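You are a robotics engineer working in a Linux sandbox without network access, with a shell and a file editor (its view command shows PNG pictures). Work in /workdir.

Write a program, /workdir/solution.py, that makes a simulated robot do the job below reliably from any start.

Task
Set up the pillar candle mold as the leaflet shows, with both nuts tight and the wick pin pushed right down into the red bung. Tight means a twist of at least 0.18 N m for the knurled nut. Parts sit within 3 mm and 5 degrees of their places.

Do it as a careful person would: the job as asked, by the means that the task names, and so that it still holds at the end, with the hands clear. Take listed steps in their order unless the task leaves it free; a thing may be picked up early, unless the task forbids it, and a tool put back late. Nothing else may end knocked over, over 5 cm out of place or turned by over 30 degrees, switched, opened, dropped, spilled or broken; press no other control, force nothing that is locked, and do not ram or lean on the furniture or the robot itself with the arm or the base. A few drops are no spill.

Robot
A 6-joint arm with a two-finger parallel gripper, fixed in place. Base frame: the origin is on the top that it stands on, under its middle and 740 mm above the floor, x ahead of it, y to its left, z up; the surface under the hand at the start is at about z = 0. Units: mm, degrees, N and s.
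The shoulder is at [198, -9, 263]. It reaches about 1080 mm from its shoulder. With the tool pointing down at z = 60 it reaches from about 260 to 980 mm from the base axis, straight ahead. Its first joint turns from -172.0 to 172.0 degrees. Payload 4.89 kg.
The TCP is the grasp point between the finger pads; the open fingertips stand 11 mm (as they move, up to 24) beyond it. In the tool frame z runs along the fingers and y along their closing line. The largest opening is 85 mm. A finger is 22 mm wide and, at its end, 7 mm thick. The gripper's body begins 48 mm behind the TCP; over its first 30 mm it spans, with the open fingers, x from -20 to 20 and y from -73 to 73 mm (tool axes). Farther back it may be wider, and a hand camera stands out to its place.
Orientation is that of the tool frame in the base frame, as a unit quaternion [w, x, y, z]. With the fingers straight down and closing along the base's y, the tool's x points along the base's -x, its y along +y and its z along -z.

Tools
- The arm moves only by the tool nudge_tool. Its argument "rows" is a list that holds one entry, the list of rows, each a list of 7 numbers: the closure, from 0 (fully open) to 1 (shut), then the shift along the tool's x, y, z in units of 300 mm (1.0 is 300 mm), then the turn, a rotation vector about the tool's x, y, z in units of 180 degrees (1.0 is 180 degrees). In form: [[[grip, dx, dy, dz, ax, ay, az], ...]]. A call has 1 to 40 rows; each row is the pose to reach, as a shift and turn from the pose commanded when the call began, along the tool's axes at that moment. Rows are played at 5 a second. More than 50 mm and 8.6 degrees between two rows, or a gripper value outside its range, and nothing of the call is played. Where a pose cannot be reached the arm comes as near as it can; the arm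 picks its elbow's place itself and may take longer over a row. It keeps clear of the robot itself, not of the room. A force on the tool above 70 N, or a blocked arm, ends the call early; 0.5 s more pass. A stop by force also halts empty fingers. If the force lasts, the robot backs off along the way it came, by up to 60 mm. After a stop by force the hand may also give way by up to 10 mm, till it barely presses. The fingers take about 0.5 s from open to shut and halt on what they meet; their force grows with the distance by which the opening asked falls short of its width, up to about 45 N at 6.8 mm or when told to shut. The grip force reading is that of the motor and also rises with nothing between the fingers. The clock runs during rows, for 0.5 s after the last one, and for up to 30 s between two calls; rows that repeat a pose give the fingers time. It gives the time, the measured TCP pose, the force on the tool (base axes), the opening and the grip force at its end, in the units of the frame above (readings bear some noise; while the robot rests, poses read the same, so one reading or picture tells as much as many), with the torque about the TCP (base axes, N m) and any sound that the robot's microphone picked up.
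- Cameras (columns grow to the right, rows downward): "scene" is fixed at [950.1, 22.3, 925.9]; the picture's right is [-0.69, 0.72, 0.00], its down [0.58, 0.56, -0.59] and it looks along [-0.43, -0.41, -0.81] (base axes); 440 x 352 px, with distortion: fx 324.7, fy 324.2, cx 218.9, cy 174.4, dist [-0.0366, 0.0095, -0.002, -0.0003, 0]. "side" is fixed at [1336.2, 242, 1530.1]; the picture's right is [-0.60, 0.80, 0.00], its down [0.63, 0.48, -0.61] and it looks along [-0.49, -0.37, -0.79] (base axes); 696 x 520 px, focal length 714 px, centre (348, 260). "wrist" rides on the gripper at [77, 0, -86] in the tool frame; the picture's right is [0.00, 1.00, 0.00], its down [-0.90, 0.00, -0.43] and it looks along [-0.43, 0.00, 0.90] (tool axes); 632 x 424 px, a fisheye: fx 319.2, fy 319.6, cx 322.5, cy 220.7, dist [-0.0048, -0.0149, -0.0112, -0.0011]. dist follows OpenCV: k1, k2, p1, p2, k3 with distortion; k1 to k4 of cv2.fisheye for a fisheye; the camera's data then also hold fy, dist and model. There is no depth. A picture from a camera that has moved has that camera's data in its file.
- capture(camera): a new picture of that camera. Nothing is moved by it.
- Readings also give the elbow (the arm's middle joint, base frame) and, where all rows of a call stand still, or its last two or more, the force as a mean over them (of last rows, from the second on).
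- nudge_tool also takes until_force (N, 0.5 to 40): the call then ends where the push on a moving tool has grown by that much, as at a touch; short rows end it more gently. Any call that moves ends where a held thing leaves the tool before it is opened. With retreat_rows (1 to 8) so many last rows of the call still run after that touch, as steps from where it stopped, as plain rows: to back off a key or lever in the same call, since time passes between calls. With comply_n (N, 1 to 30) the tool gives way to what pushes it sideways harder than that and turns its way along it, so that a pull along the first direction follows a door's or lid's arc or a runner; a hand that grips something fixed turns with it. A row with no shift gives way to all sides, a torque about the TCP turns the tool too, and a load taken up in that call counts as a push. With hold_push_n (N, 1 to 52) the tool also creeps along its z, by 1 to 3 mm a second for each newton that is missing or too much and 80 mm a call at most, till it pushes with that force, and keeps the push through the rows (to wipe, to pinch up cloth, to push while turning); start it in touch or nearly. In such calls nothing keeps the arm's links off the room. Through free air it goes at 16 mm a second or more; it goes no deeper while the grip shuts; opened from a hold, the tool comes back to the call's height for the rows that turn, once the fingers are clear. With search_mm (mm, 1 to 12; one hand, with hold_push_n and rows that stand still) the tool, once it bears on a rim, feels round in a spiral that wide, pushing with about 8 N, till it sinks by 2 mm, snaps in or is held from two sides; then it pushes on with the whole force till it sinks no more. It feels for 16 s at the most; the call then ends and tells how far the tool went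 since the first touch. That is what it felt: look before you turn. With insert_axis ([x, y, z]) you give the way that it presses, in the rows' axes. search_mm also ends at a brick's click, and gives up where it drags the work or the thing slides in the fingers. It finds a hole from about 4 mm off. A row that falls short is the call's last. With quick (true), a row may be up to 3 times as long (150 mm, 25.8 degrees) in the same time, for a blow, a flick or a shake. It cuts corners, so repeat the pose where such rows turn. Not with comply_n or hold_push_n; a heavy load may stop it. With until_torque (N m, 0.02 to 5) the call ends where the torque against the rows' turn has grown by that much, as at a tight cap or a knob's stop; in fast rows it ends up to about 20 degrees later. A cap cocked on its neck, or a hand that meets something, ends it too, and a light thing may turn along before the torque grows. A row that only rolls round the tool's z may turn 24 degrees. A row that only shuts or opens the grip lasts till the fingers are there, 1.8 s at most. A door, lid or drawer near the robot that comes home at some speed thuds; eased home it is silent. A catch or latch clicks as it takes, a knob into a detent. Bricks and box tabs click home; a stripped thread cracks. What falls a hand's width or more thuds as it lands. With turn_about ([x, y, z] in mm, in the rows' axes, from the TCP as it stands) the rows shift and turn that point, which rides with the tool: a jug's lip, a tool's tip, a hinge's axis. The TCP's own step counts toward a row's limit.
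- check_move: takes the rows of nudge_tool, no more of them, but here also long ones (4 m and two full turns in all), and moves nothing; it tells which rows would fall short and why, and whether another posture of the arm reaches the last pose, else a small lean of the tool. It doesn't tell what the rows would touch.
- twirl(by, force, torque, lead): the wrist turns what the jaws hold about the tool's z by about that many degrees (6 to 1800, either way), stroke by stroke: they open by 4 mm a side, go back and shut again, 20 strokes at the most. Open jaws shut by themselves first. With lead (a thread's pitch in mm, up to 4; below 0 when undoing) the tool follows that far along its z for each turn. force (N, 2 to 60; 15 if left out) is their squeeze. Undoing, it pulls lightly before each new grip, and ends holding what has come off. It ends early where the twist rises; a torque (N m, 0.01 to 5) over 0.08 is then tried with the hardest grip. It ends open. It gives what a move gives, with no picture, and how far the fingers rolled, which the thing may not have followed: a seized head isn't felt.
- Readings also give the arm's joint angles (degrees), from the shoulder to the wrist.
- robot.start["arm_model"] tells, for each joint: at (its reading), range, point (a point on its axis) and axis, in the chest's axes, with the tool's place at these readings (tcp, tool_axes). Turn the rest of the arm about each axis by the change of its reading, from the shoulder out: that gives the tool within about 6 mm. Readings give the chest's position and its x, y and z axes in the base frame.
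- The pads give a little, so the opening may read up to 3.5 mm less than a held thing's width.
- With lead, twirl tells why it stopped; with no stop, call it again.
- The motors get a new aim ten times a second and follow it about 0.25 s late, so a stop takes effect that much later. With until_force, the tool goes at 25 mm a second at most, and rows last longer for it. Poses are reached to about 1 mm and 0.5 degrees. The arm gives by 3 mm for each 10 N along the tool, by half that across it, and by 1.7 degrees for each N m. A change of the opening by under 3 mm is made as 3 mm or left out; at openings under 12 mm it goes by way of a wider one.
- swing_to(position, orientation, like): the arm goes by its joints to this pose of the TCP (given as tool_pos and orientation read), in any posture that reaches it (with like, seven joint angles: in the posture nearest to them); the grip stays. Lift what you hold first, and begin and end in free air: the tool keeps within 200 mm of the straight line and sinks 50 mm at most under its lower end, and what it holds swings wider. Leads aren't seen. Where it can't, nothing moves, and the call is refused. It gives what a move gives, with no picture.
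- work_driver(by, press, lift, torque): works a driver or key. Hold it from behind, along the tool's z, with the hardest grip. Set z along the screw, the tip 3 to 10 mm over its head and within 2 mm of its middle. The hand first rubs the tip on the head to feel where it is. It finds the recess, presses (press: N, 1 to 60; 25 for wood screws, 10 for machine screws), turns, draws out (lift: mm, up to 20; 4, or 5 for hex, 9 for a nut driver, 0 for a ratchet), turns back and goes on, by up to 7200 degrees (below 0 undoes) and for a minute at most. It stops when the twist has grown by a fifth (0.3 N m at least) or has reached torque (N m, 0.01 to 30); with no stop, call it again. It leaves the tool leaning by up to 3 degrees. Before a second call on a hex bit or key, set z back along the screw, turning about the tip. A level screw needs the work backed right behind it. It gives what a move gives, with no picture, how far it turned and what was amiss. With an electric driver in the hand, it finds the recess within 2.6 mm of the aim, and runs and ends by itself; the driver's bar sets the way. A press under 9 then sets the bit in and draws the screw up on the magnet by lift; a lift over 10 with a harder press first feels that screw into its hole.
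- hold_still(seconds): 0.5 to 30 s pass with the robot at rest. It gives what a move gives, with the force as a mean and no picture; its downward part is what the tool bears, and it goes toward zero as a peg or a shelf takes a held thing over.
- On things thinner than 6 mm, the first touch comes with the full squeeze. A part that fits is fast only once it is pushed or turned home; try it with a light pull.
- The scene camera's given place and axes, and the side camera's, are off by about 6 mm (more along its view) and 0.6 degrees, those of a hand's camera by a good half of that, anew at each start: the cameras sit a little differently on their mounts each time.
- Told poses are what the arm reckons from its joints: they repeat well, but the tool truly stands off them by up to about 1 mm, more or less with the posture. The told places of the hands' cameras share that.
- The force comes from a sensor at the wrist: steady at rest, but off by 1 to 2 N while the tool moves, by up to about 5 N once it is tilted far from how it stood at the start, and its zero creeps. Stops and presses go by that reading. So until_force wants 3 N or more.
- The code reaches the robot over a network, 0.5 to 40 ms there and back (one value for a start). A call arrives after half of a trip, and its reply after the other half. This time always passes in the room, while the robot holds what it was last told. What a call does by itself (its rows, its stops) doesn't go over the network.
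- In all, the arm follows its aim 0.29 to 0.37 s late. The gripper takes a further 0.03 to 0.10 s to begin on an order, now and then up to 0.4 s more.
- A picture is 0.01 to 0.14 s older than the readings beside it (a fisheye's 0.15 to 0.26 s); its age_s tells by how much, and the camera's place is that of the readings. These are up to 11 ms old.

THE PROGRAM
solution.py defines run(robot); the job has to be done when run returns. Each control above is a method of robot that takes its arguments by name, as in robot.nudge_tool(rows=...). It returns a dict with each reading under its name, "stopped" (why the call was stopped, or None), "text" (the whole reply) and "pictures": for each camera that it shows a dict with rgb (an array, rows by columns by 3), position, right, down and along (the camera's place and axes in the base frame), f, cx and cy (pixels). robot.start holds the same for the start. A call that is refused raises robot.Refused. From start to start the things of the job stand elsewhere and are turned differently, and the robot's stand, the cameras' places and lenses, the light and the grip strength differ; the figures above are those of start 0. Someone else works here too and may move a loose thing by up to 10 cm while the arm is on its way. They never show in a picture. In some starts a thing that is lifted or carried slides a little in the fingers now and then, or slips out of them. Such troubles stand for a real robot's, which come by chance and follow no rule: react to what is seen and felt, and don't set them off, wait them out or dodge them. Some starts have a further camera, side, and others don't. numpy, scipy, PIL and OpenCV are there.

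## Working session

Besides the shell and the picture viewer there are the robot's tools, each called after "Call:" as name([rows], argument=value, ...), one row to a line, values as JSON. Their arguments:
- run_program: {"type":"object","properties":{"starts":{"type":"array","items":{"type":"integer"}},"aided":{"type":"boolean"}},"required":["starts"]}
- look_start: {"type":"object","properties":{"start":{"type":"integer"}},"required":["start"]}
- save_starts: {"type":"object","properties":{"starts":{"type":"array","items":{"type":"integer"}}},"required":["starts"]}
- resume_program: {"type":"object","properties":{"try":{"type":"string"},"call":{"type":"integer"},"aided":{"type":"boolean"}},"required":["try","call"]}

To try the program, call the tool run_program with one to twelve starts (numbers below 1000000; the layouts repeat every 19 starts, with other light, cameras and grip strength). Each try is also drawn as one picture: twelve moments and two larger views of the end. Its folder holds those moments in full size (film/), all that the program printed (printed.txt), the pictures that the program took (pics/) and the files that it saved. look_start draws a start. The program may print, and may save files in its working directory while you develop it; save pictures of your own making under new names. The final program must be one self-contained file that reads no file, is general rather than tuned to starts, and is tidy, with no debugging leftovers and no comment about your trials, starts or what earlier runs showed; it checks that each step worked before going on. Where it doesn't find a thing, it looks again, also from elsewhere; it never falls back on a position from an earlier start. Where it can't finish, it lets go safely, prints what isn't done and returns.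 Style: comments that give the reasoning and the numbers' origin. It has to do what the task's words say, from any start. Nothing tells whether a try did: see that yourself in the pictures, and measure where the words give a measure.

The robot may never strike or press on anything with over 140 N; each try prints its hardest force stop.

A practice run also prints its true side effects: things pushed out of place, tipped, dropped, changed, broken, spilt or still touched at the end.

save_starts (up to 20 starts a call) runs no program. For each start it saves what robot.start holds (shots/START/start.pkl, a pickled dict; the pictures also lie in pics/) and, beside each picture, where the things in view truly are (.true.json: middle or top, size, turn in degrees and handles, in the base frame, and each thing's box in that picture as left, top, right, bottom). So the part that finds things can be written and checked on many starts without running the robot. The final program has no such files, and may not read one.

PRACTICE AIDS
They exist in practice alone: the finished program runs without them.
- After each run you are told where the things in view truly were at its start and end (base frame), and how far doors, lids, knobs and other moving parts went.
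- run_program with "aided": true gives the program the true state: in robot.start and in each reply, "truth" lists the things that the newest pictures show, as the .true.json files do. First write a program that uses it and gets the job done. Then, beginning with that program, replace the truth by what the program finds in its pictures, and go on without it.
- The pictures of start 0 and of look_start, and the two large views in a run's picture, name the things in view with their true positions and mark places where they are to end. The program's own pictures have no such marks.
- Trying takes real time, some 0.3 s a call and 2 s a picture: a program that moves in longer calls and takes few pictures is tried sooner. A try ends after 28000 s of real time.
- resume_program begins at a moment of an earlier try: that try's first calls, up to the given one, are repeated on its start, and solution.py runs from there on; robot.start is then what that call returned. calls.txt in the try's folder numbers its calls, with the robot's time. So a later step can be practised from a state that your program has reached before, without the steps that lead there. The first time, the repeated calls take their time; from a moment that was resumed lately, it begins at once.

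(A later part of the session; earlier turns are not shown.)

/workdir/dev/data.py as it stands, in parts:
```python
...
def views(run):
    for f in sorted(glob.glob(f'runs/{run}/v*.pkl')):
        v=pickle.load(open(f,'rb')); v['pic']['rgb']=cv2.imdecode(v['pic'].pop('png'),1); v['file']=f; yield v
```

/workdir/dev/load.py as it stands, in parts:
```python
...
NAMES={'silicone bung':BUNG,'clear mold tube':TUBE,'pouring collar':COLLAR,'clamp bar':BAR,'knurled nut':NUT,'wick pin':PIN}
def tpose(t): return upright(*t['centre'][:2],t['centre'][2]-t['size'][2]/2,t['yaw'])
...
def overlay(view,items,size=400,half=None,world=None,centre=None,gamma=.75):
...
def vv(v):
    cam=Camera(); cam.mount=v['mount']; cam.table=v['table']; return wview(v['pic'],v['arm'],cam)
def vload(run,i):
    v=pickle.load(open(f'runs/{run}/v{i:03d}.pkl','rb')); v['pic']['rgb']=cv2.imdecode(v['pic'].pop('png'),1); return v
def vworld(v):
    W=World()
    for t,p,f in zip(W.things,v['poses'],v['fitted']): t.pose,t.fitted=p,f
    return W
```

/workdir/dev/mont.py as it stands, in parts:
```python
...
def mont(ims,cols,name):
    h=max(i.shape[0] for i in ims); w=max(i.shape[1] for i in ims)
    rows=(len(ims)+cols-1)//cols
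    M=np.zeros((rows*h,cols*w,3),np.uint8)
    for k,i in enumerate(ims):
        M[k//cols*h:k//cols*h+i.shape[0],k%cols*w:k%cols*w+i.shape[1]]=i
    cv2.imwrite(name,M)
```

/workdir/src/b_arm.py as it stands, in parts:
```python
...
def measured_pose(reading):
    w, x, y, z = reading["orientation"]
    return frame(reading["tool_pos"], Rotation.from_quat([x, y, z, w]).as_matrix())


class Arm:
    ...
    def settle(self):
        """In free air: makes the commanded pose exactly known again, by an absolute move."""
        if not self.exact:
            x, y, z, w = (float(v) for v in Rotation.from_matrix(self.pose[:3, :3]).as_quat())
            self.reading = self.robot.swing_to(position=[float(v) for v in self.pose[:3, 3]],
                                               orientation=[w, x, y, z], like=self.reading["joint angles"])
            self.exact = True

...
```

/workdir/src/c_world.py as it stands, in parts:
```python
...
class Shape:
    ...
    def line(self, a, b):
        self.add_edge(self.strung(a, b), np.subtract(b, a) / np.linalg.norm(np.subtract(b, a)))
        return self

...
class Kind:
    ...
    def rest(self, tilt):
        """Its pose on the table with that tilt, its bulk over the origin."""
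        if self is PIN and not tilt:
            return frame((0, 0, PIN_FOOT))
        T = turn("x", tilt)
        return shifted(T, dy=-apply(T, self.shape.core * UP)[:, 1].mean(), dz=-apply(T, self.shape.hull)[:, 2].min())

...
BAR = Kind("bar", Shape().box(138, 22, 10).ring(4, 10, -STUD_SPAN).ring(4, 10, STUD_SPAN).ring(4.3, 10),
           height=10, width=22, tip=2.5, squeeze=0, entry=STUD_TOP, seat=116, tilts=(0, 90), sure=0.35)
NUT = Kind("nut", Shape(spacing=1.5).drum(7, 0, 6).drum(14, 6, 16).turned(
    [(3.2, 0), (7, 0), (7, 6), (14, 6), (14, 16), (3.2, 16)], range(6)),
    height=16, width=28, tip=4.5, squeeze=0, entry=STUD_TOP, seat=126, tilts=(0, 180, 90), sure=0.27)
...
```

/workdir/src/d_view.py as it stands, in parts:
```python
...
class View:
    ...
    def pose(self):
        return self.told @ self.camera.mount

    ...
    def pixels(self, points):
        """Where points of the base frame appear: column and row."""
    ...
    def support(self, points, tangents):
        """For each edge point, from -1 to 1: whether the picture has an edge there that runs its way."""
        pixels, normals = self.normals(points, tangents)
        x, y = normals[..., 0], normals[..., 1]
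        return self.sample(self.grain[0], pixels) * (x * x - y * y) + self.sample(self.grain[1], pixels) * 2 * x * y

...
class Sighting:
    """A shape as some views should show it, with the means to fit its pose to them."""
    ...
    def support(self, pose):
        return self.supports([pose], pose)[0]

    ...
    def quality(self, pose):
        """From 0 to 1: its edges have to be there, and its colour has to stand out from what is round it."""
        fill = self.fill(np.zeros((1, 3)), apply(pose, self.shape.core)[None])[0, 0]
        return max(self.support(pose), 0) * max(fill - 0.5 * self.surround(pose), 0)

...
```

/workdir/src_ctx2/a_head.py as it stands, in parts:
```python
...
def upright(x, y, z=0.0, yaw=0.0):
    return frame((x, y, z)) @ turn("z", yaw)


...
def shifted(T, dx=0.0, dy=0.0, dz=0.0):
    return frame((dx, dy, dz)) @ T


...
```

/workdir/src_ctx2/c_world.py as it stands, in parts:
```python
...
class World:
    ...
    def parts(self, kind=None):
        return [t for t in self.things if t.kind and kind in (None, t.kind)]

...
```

```bash
cd /workdir && python3 dev/summ.py '020*'
```

```text
020_start400 FAILED 436
     101 RAISE travel Slipped the tube was lost on the way stopped in row 8: the held thing left the tool; the commanded pose is now the me
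     114 find tube True v17 q=0.34 (([ 673. , -427.3, 27. ]), 90)
     114 plan tube (12.5, 68, 'lean', 65, 25) 0.1s
     128 in_hand tube v20 q= w 54.10 d [0.6 0.6 0. ] -0.00 err[-0.1 0.7 -1.2] tilt90/90
     231 in_hand bar v33 q= w 22.10 d [0.9 0.5 0. ] -0.00 err[ 1.6 1. -3.1] tilt0/0
     242 grope foot 118.47 stopped in row 10: it sank and bears again, or is held from two sides;
     264 RAISE travel Slipped the nut was lost on the way stopped in row 10: the held thing left the tool; the commanded pose is now the me
020_start401 DONE 671
020_start402 DONE 692
020_start403 DONE 708
     96 follow nut False v14 q=0.00,0.00 moved 0.0 err[-0.7 0.8 0. ] tilt0/0
     150 follow nut False v19 q=0.00,0.00 moved 0.0 err[-1.2 0.7 0. ] tilt0/0
     190 follow pin False v25 q=0.30,0.30 moved 0.0 err[-1. 1.4 0.5] tilt1/0
     220 follow pin False v31 q=0.09,0.03 moved 0.0 err[-1. 1.4 0.5] tilt1/0
     674 lower pin True foot 22.86
020_start404 DONE 733
     183 plan bar (10.0, 36, 'lean', 8, 8) 0.2s
     233 RAISE travel Slipped the nut was lost on the way stopped in row 8: the held thing left the tool; the commanded pose is now the mea
     244 find nut True v35 q=0.81 (([ 271.6, -369.8, 0. ]), 0)
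020_start405 DONE 682
     218 in_hand nut v34 q= w 27.20 d [-0.5 0.4 0.6] 3.30 err[0.4 1.1 0.1] tilt0/3
020_start406 DONE 686
     381 follow pin False v37 q=0.20,0.20 moved 0.0 err[-1.1 -1.4 0.5] tilt1/0
     391 in_hand nut v40 q= w 25.90 d [ 1. -0.3 2.6] 5.10 err[ 1.4 -1. -0.8] tilt0/5
     394 in_hand nut v41 q= w 25.90 d [ 0.2 -0.3 0. ] -0.00 err[ 0.6 -1.4 -0.7] tilt5/0
     400 grope foot 132.47 stopped in row 10: it sank and bears again, or is held from two sides;
020_start407 FAILED 325
     92 follow tube False v13 q=0.18,0.19 moved 0.0 err[ 1.3 -0.7 0. ] tilt0/0
     92 RAISE fetch Slipped the tube is not where it was - - [ 514.2 -216.9 184.6]
     103 find tube True v15 q=0.25 (([ 514.3, -216.8, 0. ]), 0)
     210 in_hand bar v31 q= w 22.10 d [-0.1 0.1 2.9] -0.50 err[-1.5 -1.2 -0.1] tilt0/1
     231 follow nut True v35 q=0.00,0.65 moved 65.1 err[0.2 0.5 0. ] tilt0/0
     239 follow nut False v37 q=0.21,0.19 moved 0.0 err[ 1.3 -0.5 0. ] tilt0/0
     239 RAISE fetch Slipped the nut is not where it was - - [ 278.9 -354. 60.3]
020_start408 DONE 690
     213 follow nut False v31 q=0.25,0.25 moved 0.0 err[-0.3 0.3 0. ] tilt0/0
     215 follow nut False v32 q=0.23,0.24 moved 0.0 err[-0.3 0.3 0. ] tilt0/0
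020_start409 DONE 674
     47 follow nut False v8 q=0.26,0.29 moved 0.0 err[0.6 1.2 0. ] tilt0/0
     377 in_hand nut v40 q= w 25.90 d [-0.6 0.2 0.3] 3.10 err[0.2 1.3 1. ] tilt1/3
020_start410 FAILED 408
     49 follow bung False v8 q=0.00,0.24 moved 0.0 err[-81.4 8.7 -0. ] tilt0/0
     49 RAISE fetch Slipped the bung is not where it was - - [ 740.5 -335.2 58.6]
     61 find bung True v10 q=0.84 (([ 823.4, -344.6, 0. ]), 0)
     129 in_hand tube NONE v20 q=
     129 RAISE carry Slipped the tube slipped out - - [ 500.5 -334. 229.2]
     141 find tube False v22 q=0.06 False
     154 find tube False v24 q=0.16 False
020_start411 DONE 740
     54 RAISE travel Slipped the bung was lost on the way stopped in row 5: the held thing left the tool; the commanded pose is now the mea
     68 find bung True v11 q=0.82 (([ 796.8, -177.9, 0. ]), 0)
```

```bash
cd /workdir && sed -n '/plan bar/,$p' runs/020_start400/log.txt | head -34 | cut -c1-130 | grep -v follow; grep -A8 "plan tube" runs/020_start410/log.txt | head -8 | cut -c1-120; cat > tmp/m4.py <<'E'
exec(open('dev/load.py').read())
ims=[]
for a in sys.argv[1:]:
    run,i=a.split(':'); v=vload(run,int(i)); im=v['pic']['rgb'][:,:,::-1].copy(); ims.append(im)
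    T=measured_pose(v['arm']); print(a,v['tag'],T[:3,3],[(t['name'].split()[-1],t['centre'],t['tilt']) for t in v['truth'] if t['name'] in NAMES and np.hypot(*(t['centre']-T[:3,3])[:2])<75])
mont(ims,3,'tmp/a.png')
E
python3 tmp/m4.py 020_start400:34 020_start400:35 020_start400:39 020_start407:37 020_start410:19 020_start410:20
```

```text
 216 plan bar (0.0, 36, 'lean', 0, 0) 0.1s
 227 in_hand bar v32 q= w 22.10 d [0.4 0.2 0. ] -0.00 err[0.3 0.3 0. ] tilt0/0
 231 in_hand bar v33 q= w 22.10 d [0.9 0.5 0. ] -0.00 err[ 1.6  1.  -3.1] tilt0/0
 233 in_hand bar v34 q= w 22.10 d [ 0.1 -0.2  0. ] 0.00 err[ 1.1  0.8 -2. ] tilt0/0
 236 lower bar True foot 140.58 
 242 grope foot 118.47 stopped in row 10: it sank and bears again, or is held from two sides;
 243 lower bar True foot 118.47 
 251 press bar over -0.05 v35 err[0.9 0.5 0. ] tilt0/0
 251 plan nut (0.0, 42, 'lean', 0, 0) 0.2s
 262 in_hand nut v38 q= w 26.00 d [-0.4 -0.3  0. ] 0.00 err[ 0.4 -0.3  0.3] tilt0/0
 264 RAISE travel Slipped the nut was lost on the way stopped in row 10: the held thing left the tool; the commanded pose is now t
 278 find nut True v40 q=0.81 (array([ 306.9, -293.4,    0. ]), 0)
 278 plan nut (0.0, 42, 'lean', 0, 0) 0.2s
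 290 in_hand nut v43 q= w 28.10 d [-0.1 -0.1  0. ] -0.00 err[ 3.6 -0.2  0.3] tilt180/0
 295 in_hand nut v44 q= w 28.10 d [-6.2  0.3  2.9] -26.20 err[0.2 0.4 3.7] tilt180/26
 298 in_hand nut v45 q= w 28.10 d [ 0.3 -0.1  0. ] 0.00 err[0.5 0.5 3.7] tilt154/0
 302 lower nut True foot 137.48 
 314 grope foot 119.62 stopped in row 10: it sank and bears again, or is held from two sides;
 322 press nut over -3.65 v46 err[-0.1  0.5  9. ] tilt175/0
 322 RAISE confirm Slipped the nut stands -4 mm off its seat None None [ 656.2 -333.2  187.7]
 334 find nut False v48 q=0.10 False
 347 find nut False v50 q=0.17 False
 360 find nut False v52 q=0.13 False
 372 find nut False v54 q=0.02 False
 382 find nut False v56 q=0.20 False
 396 find nut False v58 q=0.11 False
 410 find nut False v60 q=0.03 False
 423 find nut False v62 q=0.04 False
 114 plan tube (0.0, 68, 'lean', 0, 0) 0.0s
 117 follow tube True v17 q=0.36,0.26 moved 0.6 err[0.5 0.1 0. ] tilt0/0
 119 follow tube True v18 q=0.39,0.37 moved 0.2 err[0.7 0.1 0. ] tilt0/0
 125 in_hand tube v19 q= w 53.40 d [ 0.  -0.2 -0. ] 0.00 err[-0.4  0.  -0.3] tilt0/0
 129 in_hand tube NONE v20 q=
 129 RAISE carry Slipped the tube slipped out None None [ 500.5 -334.   229.2]
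 141 find tube False v22 q=0.06 False
 154 find tube False v24 q=0.16 False
020_start400:34 fit/carry/check_hold/in_hand [ 601.2 -333.7  178.7] [('bung', [600.0, -334.0, 17.0], 0), ('tube', [600.0, -334.0, 57.0], 0), ('collar', [600.0, -334.0, 105.0], 0), ('bar', [601.0, -334.0, 155.0], 0)]
020_start400:35 fit/seat_bar/_press [ 599.6 -333.7  170.5] [('bung', [600.0, -334.0, 17.0], 0), ('tube', [600.0, -334.0, 57.0], 0), ('collar', [600.0, -334.0, 105.0], 0), ('bar', [599.0, -334.0, 121.0], 0)]
020_start400:39 fit/search/view_from [ 332.9 -250.5  259.5] [('nut', [307.0, -294.0, 8.0], 180)]
020_start407:37 fit/fetch [ 278.9 -354.    60.3] [('pin', [351.0, -365.0, 73.0], 1), ('nut', [278.0, -354.0, 8.0], 0)]
020_start410:19 fit/fetch/check_hold/in_hand [ 643.7 -324.1   74.5] [('tube', [643.0, -324.0, 45.0], 0)]
020_start410:20 fit/carry/check_hold/in_hand [ 500.5 -334.   229.2] [('bung', [500.0, -334.0, 17.0], 0), ('tube', [500.0, -334.0, 171.0], 1)]
```

View /workdir/tmp/a.png

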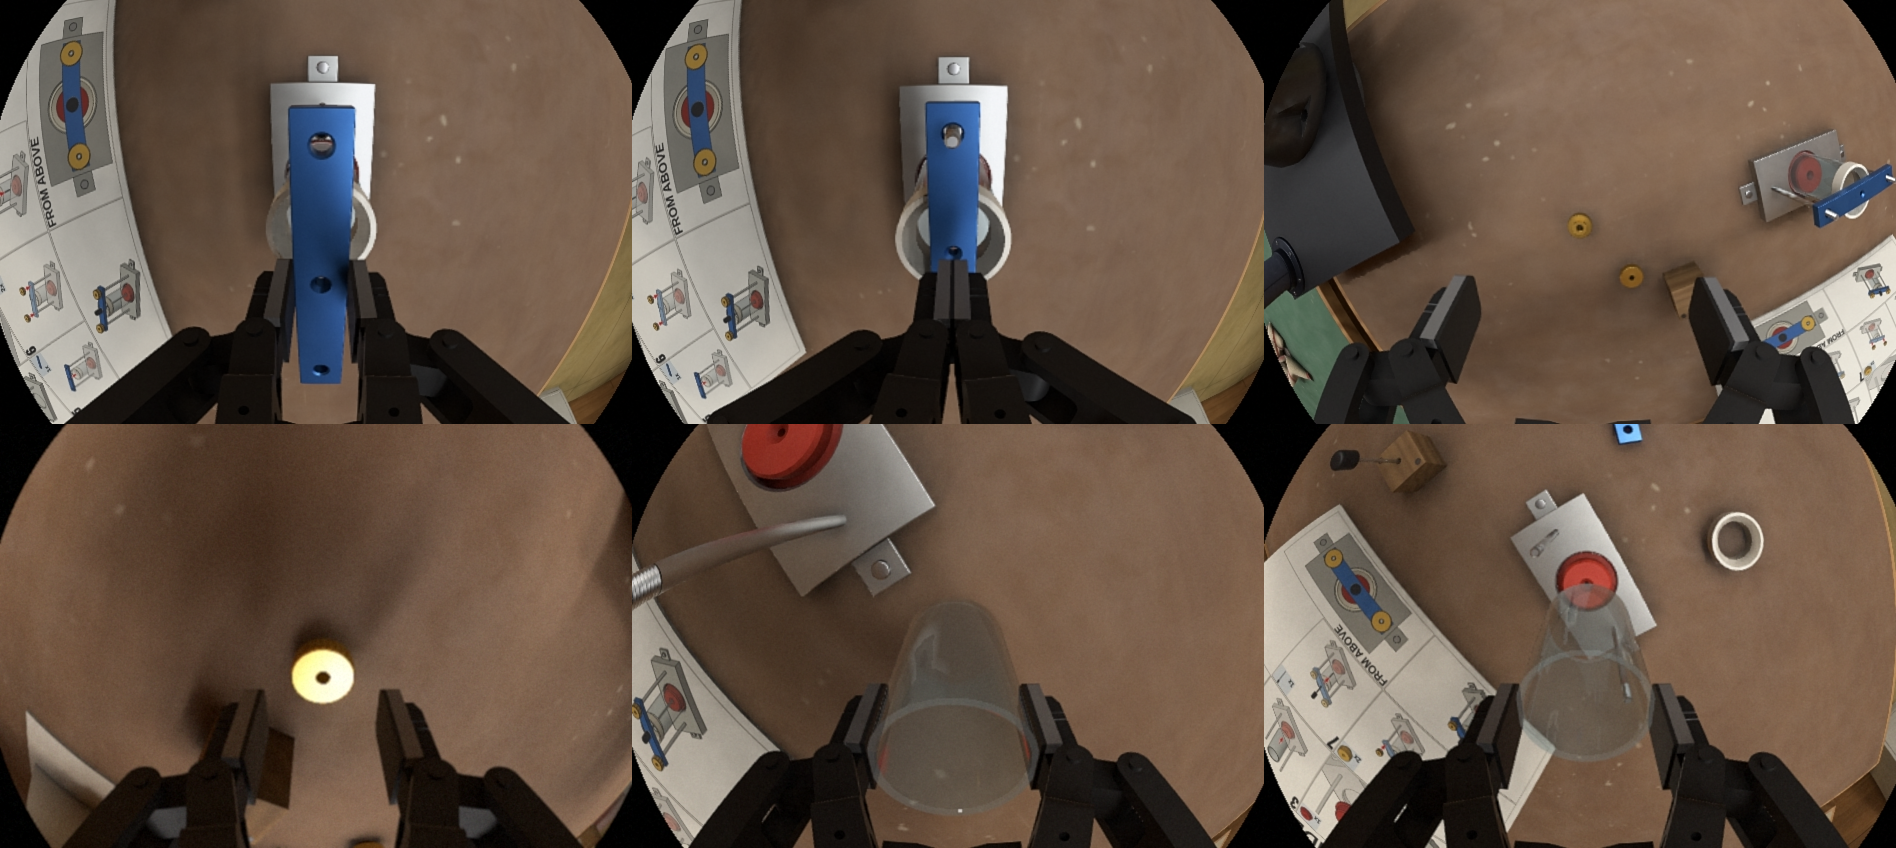

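```bash
cd /workdir && cat > tmp/m3.py <<'E'
exec(open('dev/load.py').read())
ims=[]
for run,i in (('020_start400',40),('020_start400',41),('020_start400',42),('020_start400',43)):
    k=NUT; v=vload(run,i); w=vv(v); T=measured_pose(v['arm']); t=[t for t in v['truth'] if NAMES.get(t['name']) is k and t['tilt']>90][0]
    p0=upright(*t['centre'][:2])@k.rest(180); S=Sighting(k.shape,[w],vworld(v),vworld(v).things)
    S=Sighting(k.shape,[w]); p=S.settle(p0,3,0); u=S.settle(upright(*t['centre'][:2]),6,0); print(S.support(p),S.support(u))
    ims.append(overlay(w,[(k.shape,p)],400,gamma=.6))
mont(ims,4,'tmp/a.png')
E
python3 tmp/m3.py; cat > tmp/fo.py <<'E'
exec(open('dev/load.py').read())
R={}
for run in sorted(glob.glob('runs/019*')+glob.glob('runs/020*')):
    for v in views(run[5:]):
        if v['tag']=='fit/fetch':
            W=vworld(v); part=W.parts[v['part']]; k=part.kind; w=vv(v)
            ts=[t for t in v['truth'] if NAMES.get(t['name']) is k and t['centre'][2]<k.height/2+7 and t['tilt']<5]
            if not ts: continue
            t=min(ts,key=lambda t:np.linalg.norm(t['centre'][:2]-part.pose[:2,3])); S=Sighting(k.shape,[w],W,[part])
            if np.linalg.norm(t['centre'][:2]-part.pose[:2,3])>8: continue
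            p=S.settle(tpose(t),6,6*(k is BAR)); f=[S.settle(shifted(tpose(t),*d),6,6*(k is BAR)) for d in ((70,0),(0,-70),(-50,50))]
            alt=[S.support(S.settle(upright(*t['centre'][:2])@k.rest(180),6,0))] if 180 in k.tilts else [0]
            R.setdefault(k.name,[]).append((S.support(p),S.quality(p),max(S.support(x) for x in f),max(S.quality(x) for x in f),S.support(p)-alt[0],run[5:],v['file'][-7:-4]))
for k,r in R.items():
    a=np.array([x[:5] for x in r]); print(k,len(r),'support',np.percentile(a[:,0],[0,10,50]),'q',np.percentile(a[:,1],[0,10,50]),'false support',np.percentile(a[:,2],[50,90,100]),'false q',a[:,3].max().round(2),'margin to flipped',a[:,4].min().round(2),[x[5:] for x in sorted(r,key=lambda x:x[1])[:2]])
E
python3 tmp/fo.py
```

```text
0.8450846241171286 0.9583819517315251
0.759775411898431 0.9296286429316654
0.7309528845702702 0.8217920325843081
0.4737631364678446 0.4846742246949771
bung 35 support [0.88 0.89 0.93] q [0.71 0.72 0.74] false support [0.04 0.07 0.15] false q 0.0 margin to flipped 0.14 [('020_start406', '008'), ('020_start410', '012')]
tube 34 support [0.47 0.58 0.66] q [0.19 0.23 0.37] false support [0.08 0.13 0.21] false q 0.01 margin to flipped 0.47 [('020_start407', '013'), ('020_start409', '013')]
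collar 30 support [0.91 0.94 0.96] q [0.55 0.61 0.7 ] false support [0.05 0.08 0.11] false q 0.0 margin to flipped 0.19 [('020_start409', '020'), ('020_start407', '023')]
bar 30 support [0.9  0.92 0.94] q [0.7  0.72 0.74] false support [0.35 0.38 0.45] false q 0.23 margin to flipped 0.9 [('020_start402', '026'), ('020_start411', '031')]
nut 66 support [0.86 0.89 0.92] q [0.18 0.53 0.72] false support [0.06 0.26 0.59] false q 0.0 margin to flipped 0.28 [('020_start407', '049'), ('020_start407', '045')]
pin 26 support [0.82 0.88 0.91] q [0.37 0.49 0.58] false support [0.15 0.36 0.55] false q 0.0 margin to flipped 0.82 [('020_start411', '048'), ('020_start403', '043')]
```

View /workdir/tmp/a.png

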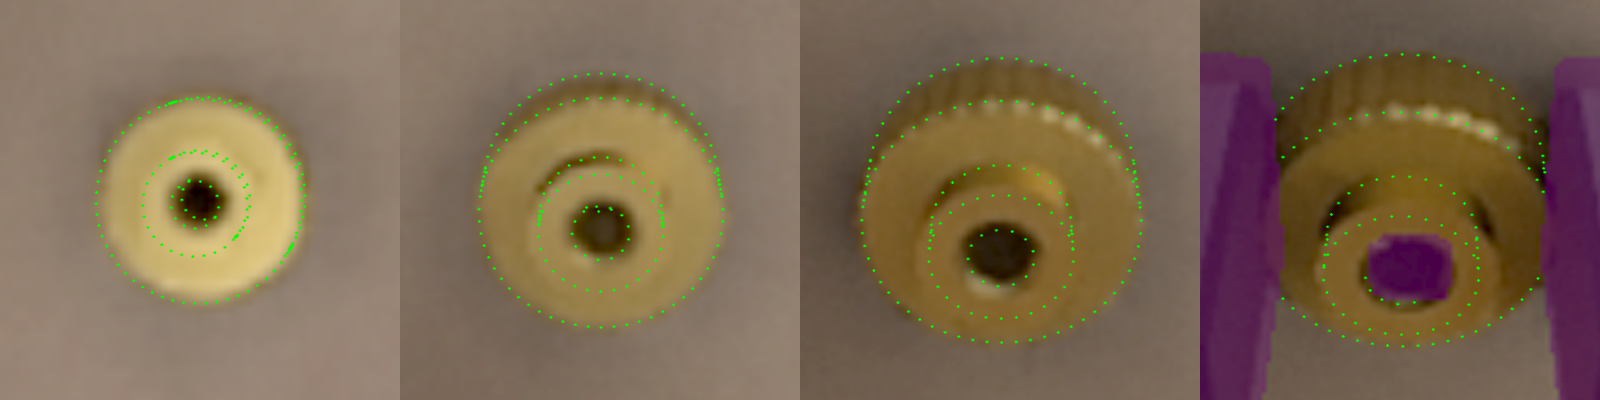

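```bash
cd /workdir && cat > tmp/m3.py <<'E'
exec(open('dev/load.py').read())
ims=[]
for run in sorted(glob.glob('runs/019*')+glob.glob('runs/020*')):
    fs=[v for v in views(run[5:]) if v['tag'].startswith('fit/seat_pin/carry')]
    if not fs: continue
    v=fs[0]; w=vv(v); T=measured_pose(v['arm']); P=T@v['hold']; u=w.pixels(P[:3,3]); s=3.6; o=u-[30,36]
    im=cv2.warpAffine(w.picture['rgb'],np.array([[s,0,-o[0]*s],[0,s,-o[1]*s]]),(216,330),flags=cv2.INTER_CUBIC)[:,:,::-1].copy()
    q=(u-o)*s; cv2.line(im,(int(q[0]-40),int(q[1])),(int(q[0]-20),int(q[1])),(0,255,0)); cv2.line(im,(int(q[0]),0),(int(q[0]),20),(0,255,0)); ims.append(im)
mont(ims,7,'tmp/a.png')
E
python3 tmp/m3.py
```

```text
(no output)
```

View /workdir/tmp/a.png

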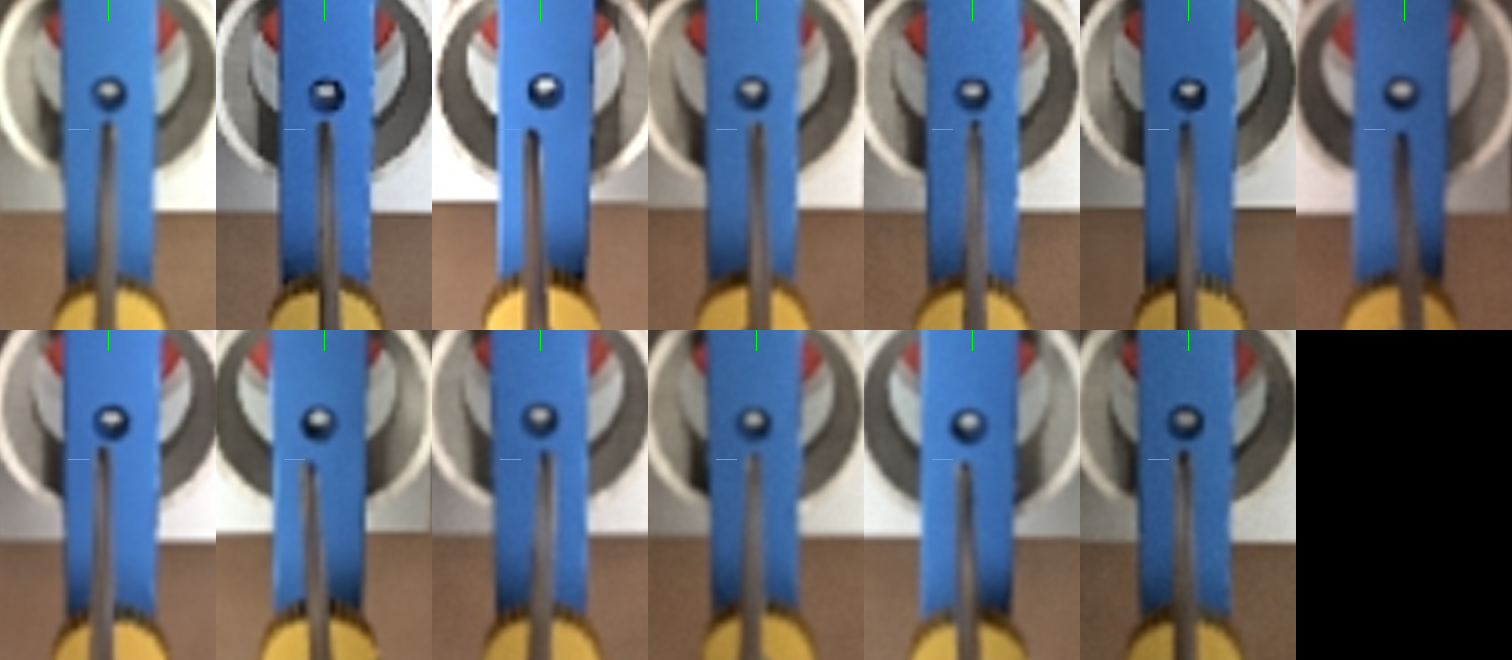

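```bash
cd /workdir; wc -l src/*.py dev/*.py; cat src/a_head.py src/b_arm.py
```

```text
   84 src/a_head.py
  200 src/b_arm.py
  263 src/c_world.py
  340 src/d_view.py
  128 src/e_eyes.py
  399 src/f_job.py
   39 dev/collect.py
    9 dev/data.py
    5 dev/ed.py
   56 dev/geo.py
   42 dev/lib0.py
   25 dev/load.py
    8 dev/mont.py
   60 dev/spy.py
   23 dev/summ.py
   63 dev/truth_eyes.py
 1744 total
import itertools
from dataclasses import dataclass
from functools import cached_property, lru_cache, reduce

import cv2
import numpy as np
from scipy import ndimage
from scipy.optimize import least_squares
from scipy.spatial.transform import Rotation

UP = np.array([0.0, 0.0, 1.0])


class Trouble(Exception):
    """A step cannot be finished; the message says what is amiss."""


# ---------------------------------------------------------------- frames

def frame(position=(0, 0, 0), rotation=None):
    """A 4 x 4 pose."""
    T = np.eye(4)
    T[:len(position), 3] = position
    if rotation is not None:
        T[:3, :3] = rotation
    return T


def turn(axis, degrees):
    """A pose that only turns, about "x", "y", "z" or a unit vector."""
    axis = np.eye(3)["xyz".index(axis)] if isinstance(axis, str) else np.asarray(axis, float)
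    return frame(rotation=cv2.Rodrigues(axis * np.radians(degrees))[0])


def upright(x, y, z=0.0, yaw=0.0):
    return frame((x, y, z)) @ turn("z", yaw)


def hanging(position, yaw, pitch=0.0):
    """Tool pose with the fingers down and the camera's side toward yaw.

    A positive pitch swings the fingertips toward the camera's side."""
    return frame(position) @ turn("z", yaw) @ turn("x", 180) @ turn("y", pitch)


def shifted(T, dx=0.0, dy=0.0, dz=0.0):
    return frame((dx, dy, dz)) @ T


def at_height(T, z):
    return shifted(T, dz=z - T[2, 3])


def apply(T, points):
    points = np.asarray(points, float)
    return (points.reshape(-1, 3) @ T[:3, :3].T + T[:3, 3]).reshape(points.shape)


def inverse(T):
    return frame(-T[:3, :3].T @ T[:3, 3], T[:3, :3].T)


def rotvec(T):
    return Rotation.from_matrix(T[:3, :3]).as_rotvec(degrees=True)


def yaw_of(T):
    return np.degrees(np.arctan2(T[1, 0], T[0, 0]))


def lean_of(T):
    """Angle between a pose's z and the vertical."""
    return np.degrees(np.arccos(np.clip(T[2, 2], -1, 1)))


def wrap(degrees):
    return (degrees + 180.0) % 360.0 - 180.0


def distance(A, B):
    """Level distance between two poses."""
    return float(np.hypot(*(A[:2, 3] - B[:2, 3])))


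# ---------------------------------------------------------------- the arm

MAX_OPENING = 85.0


def fingertip(opening):
    """How far the fingertips stand beyond the TCP.

    The fingers swing on 57 mm links: 11 mm when open, 24 mm when shut."""
    return np.sqrt(57.0 ** 2 - (opening / 2 - 5.3) ** 2) - 32.5


class Kinematics:
    """Reach checks with the joint axes that the robot tells at the start."""

    def __init__(self, start):
        model = start["arm_model"]
        chest = frame(start["chest position"], np.array(start["chest axes"], float).T)
        self.used = [i for i, axis in enumerate(model["axis"]) if np.any(axis)]
        self.home = np.array(model["at"], float)[self.used]
        self.range = np.array(model["range"], float)[self.used]
        self.points = apply(chest, np.array(model["point"])[self.used])
        axes = np.array(model["axis"], float)[self.used] @ chest[:3, :3].T
        self.axes = axes / np.linalg.norm(axes, axis=1, keepdims=True)
        self.tool = measured_pose(start)
        self.foot = self.points[0, :2]

    def forward(self, joints):
        """The tool's pose, and a point and a direction for each joint."""
        T, points, axes = np.eye(4), [], []
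        for point, axis, angle in zip(self.points, self.axes, joints - self.home):
            points.append(apply(T, point))
            axes.append(T[:3, :3] @ axis)
            R = turn(axis, angle)
            R[:3, 3] = point - R[:3, :3] @ point
            T = T @ R
        return T @ self.tool, np.array(points), np.array(axes)

    def bearing(self, T):
        return np.degrees(np.arctan2(T[1, 3] - self.foot[1], T[0, 3] - self.foot[0]))

    def nearest(self, T):
        """Joint angles for T in the starting posture, and whether they get there."""
        joints = self.home.copy()
        swing = wrap(self.bearing(T) - self.bearing(self.tool))
        joints[0] += swing
        joints[-1] += swing - yaw_of(T) + yaw_of(self.tool)
        for _ in range(30):
            now, points, axes = self.forward(joints)
            # A turn of one radian counts as 300 mm, about the wrist's length.
            error = np.r_[T[:3, 3] - now[:3, 3], 300 * np.radians(rotvec(T @ inverse(now)))]
            if np.abs(error).max() < 0.2:
                break
            J = np.c_[np.cross(axes, now[:3, 3] - points), 300 * axes].T
            step = np.degrees(np.linalg.solve(J.T @ J + 20 * np.eye(6), J.T @ error))
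            joints += step * min(1.0, 20 / np.abs(step).max())
        joints[-1] = wrap(joints[-1])
        return joints, np.abs(error).max() < 0.2

    def roll(self, T):
        """The last joint's angle at T."""
        return self.nearest(T)[0][-1]

    def reaches(self, T):
        joints, there = self.nearest(T)
        # The elbow keeps 14 degrees off full stretch, where small steps get jerky.
        low, high = self.range[:, 0] + [3, 3, 12, 3, 3, 6], self.range[:, 1] - [3, 3, 3, 3, 3, 6]
        return there and bool(np.all((joints > low) & (joints < high)))


def measured_pose(reading):
    w, x, y, z = reading["orientation"]
    return frame(reading["tool_pos"], Rotation.from_quat([x, y, z, w]).as_matrix())


class Arm:
    """Moves to poses in the base frame.

    Rows are relative to the commanded pose, which is not reported, so it is
    tracked here. The measured pose scatters round it by about 0.6 mm and only
    stands in for it after calls that moved the tool by themselves."""

    def __init__(self, robot):
        self.robot = robot
        self.kinematics = Kinematics(robot.start)
        self.reading = robot.start
        self.pose = measured_pose(robot.start)
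        self.exact = False
        self.opening = min(robot.start["grip_width"], MAX_OPENING)

    @property
    def measured(self):
        return measured_pose(self.reading)

    @property
    def width(self):
        return self.reading["grip_width"]

    @property
    def force(self):
        return np.array(self.reading.get("mean force", self.reading["ft_force"]), float)

    @property
    def joints(self):
        return np.array(self.reading["joint angles"], float)[self.kinematics.used]

    def adopt(self, reading):
        self.reading, self.pose, self.exact = reading, measured_pose(reading), False

    def play(self, poses, **options):
        """Runs through the poses; returns why it was stopped, or None."""
        for first in range(0, len(poses), 40):
            part, begin = poses[first:first + 40], self.pose
            steps = [inverse(begin) @ T for T in part]
            rows = [[float(v) for v in (1 - self.opening / MAX_OPENING, *S[:3, 3] / 300, *rotvec(S) / 180)]
                    for S in steps]
            self.reading = self.robot.nudge_tool(rows=[rows], **options)
            stopped, miss = self.reading["stopped"], inverse(part[-1]) @ self.measured
            short = np.linalg.norm(miss[:3, 3]) > 3 or np.linalg.norm(rotvec(miss)) > 1.5
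            way = part[-1][:3, 3] - begin[:3, 3]
            if stopped and "row's line" in stopped and np.linalg.norm(way) > 0:
                gone = (self.measured[:3, 3] - begin[:3, 3]) @ way / (way @ way)
                self.pose = shifted(begin, *(gone * way))
            elif stopped or "hold_push_n" in options or (short and self.force[2] < 6):  # a loaded arm only gives
                self.adopt(self.reading)
            else:
                self.pose = part[-1]
            if stopped:
                return stopped
        return None

    def path(self, goal, step=40.0, begin=None):
        """Poses along the straight line to goal, eased at both ends.

        The turn about the vertical goes the way that the last joint's range allows."""
        begin = self.pose if begin is None else begin
        spin = wrap(yaw_of(goal) - yaw_of(begin))
        swing = wrap(self.kinematics.bearing(goal) - self.kinematics.bearing(begin))
        spin += 360 * round((self.kinematics.roll(begin) + swing - spin - self.kinematics.roll(goal)) / 360)
        way = goal[:3, 3] - begin[:3, 3]
        tilt = rotvec(inverse(turn("z", spin) @ begin) @ goal)
        # Easing makes the middle rows 1.5 times the mean; a row may turn 8.6 degrees.
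        count = int(np.ceil(1.5 * max(np.linalg.norm(way) / step, (abs(spin) + np.linalg.norm(tilt)) / 8.3, 0.1)))
        poses = []
        for u in np.arange(1, count + 1) / count:
            u = u * u * (3 - 2 * u)
            T = turn("z", spin * u) @ begin @ frame(rotation=Rotation.from_rotvec(tilt * u, degrees=True).as_matrix())
            T[:3, 3] = begin[:3, 3] + way * u
            poses.append(T)
        return poses

    def move(self, goal, step=40.0, rest=0):
        """A move through free air, with rest rows of standing still at its end."""
        return self.play(self.path(goal, step) + [goal] * rest)

    def settle(self):
        """In free air: makes the commanded pose exactly known again, by an absolute move."""
        if not self.exact:
            x, y, z, w = (float(v) for v in Rotation.from_matrix(self.pose[:3, :3]).as_quat())
            self.reading = self.robot.swing_to(position=[float(v) for v in self.pose[:3, 3]],
                                               orientation=[w, x, y, z], like=self.reading["joint angles"])
            self.exact = True

    def feel(self, z, force=4.0, step=2.0):
        """Goes straight down toward height z; true when something was met first."""
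        goal, depth = at_height(self.pose, z), self.pose[2, 3] - z
        count = max(1, int(np.ceil(abs(depth) / step)))
        poses = [shifted(goal, dz=depth * (1 - k / count)) for k in range(1, count + 1)]
        return self.play(poses, until_force=force) is not None

    def bear_down(self, force, lowest):
        """Builds up a downward force, without letting the tool sink under height lowest.

        It goes in steps of about 6 N, so that a push fit does not slam home when it gives."""
        for _ in range(25):
            x, y, z = self.force
            if z > force - 1.5 or self.measured[2, 3] < lowest:
                break
            # The arm gives by 0.3 mm for each N along the tool and by half that across it.
            # Yielding to the side force keeps the fingertips from sliding off.
            step = np.array([0.15 * x, 0.15 * y, -np.clip(0.35 * (force - z), 1, 3)])
            if self.play([shifted(self.pose, *(step * min(k, 3) / 3)) for k in range(1, 6)]):
                break

    def grope(self, reach):
        """Feels round in a spiral till what it holds sinks into a hole or onto a stud."""
        down = [float(v) for v in -self.pose[2, :3]]
        self.play([self.pose] * 10, hold_push_n=8, insert_axis=down, search_mm=reach)

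    def grip(self, opening):
        self.opening = float(np.clip(opening, 0, MAX_OPENING))
        self.play([self.pose] * 2)

    def twirl(self, degrees, torque, lead):
        """Turns the nut between the jaws; returns the angle rolled and the reason for a stop."""
        self.adopt(self.robot.twirl(by=degrees, force=20, torque=torque, lead=lead))
        self.opening = min(self.width, MAX_OPENING)
        return self.reading.get("fingers rolled", 0.0), self.reading["stopped"]
```

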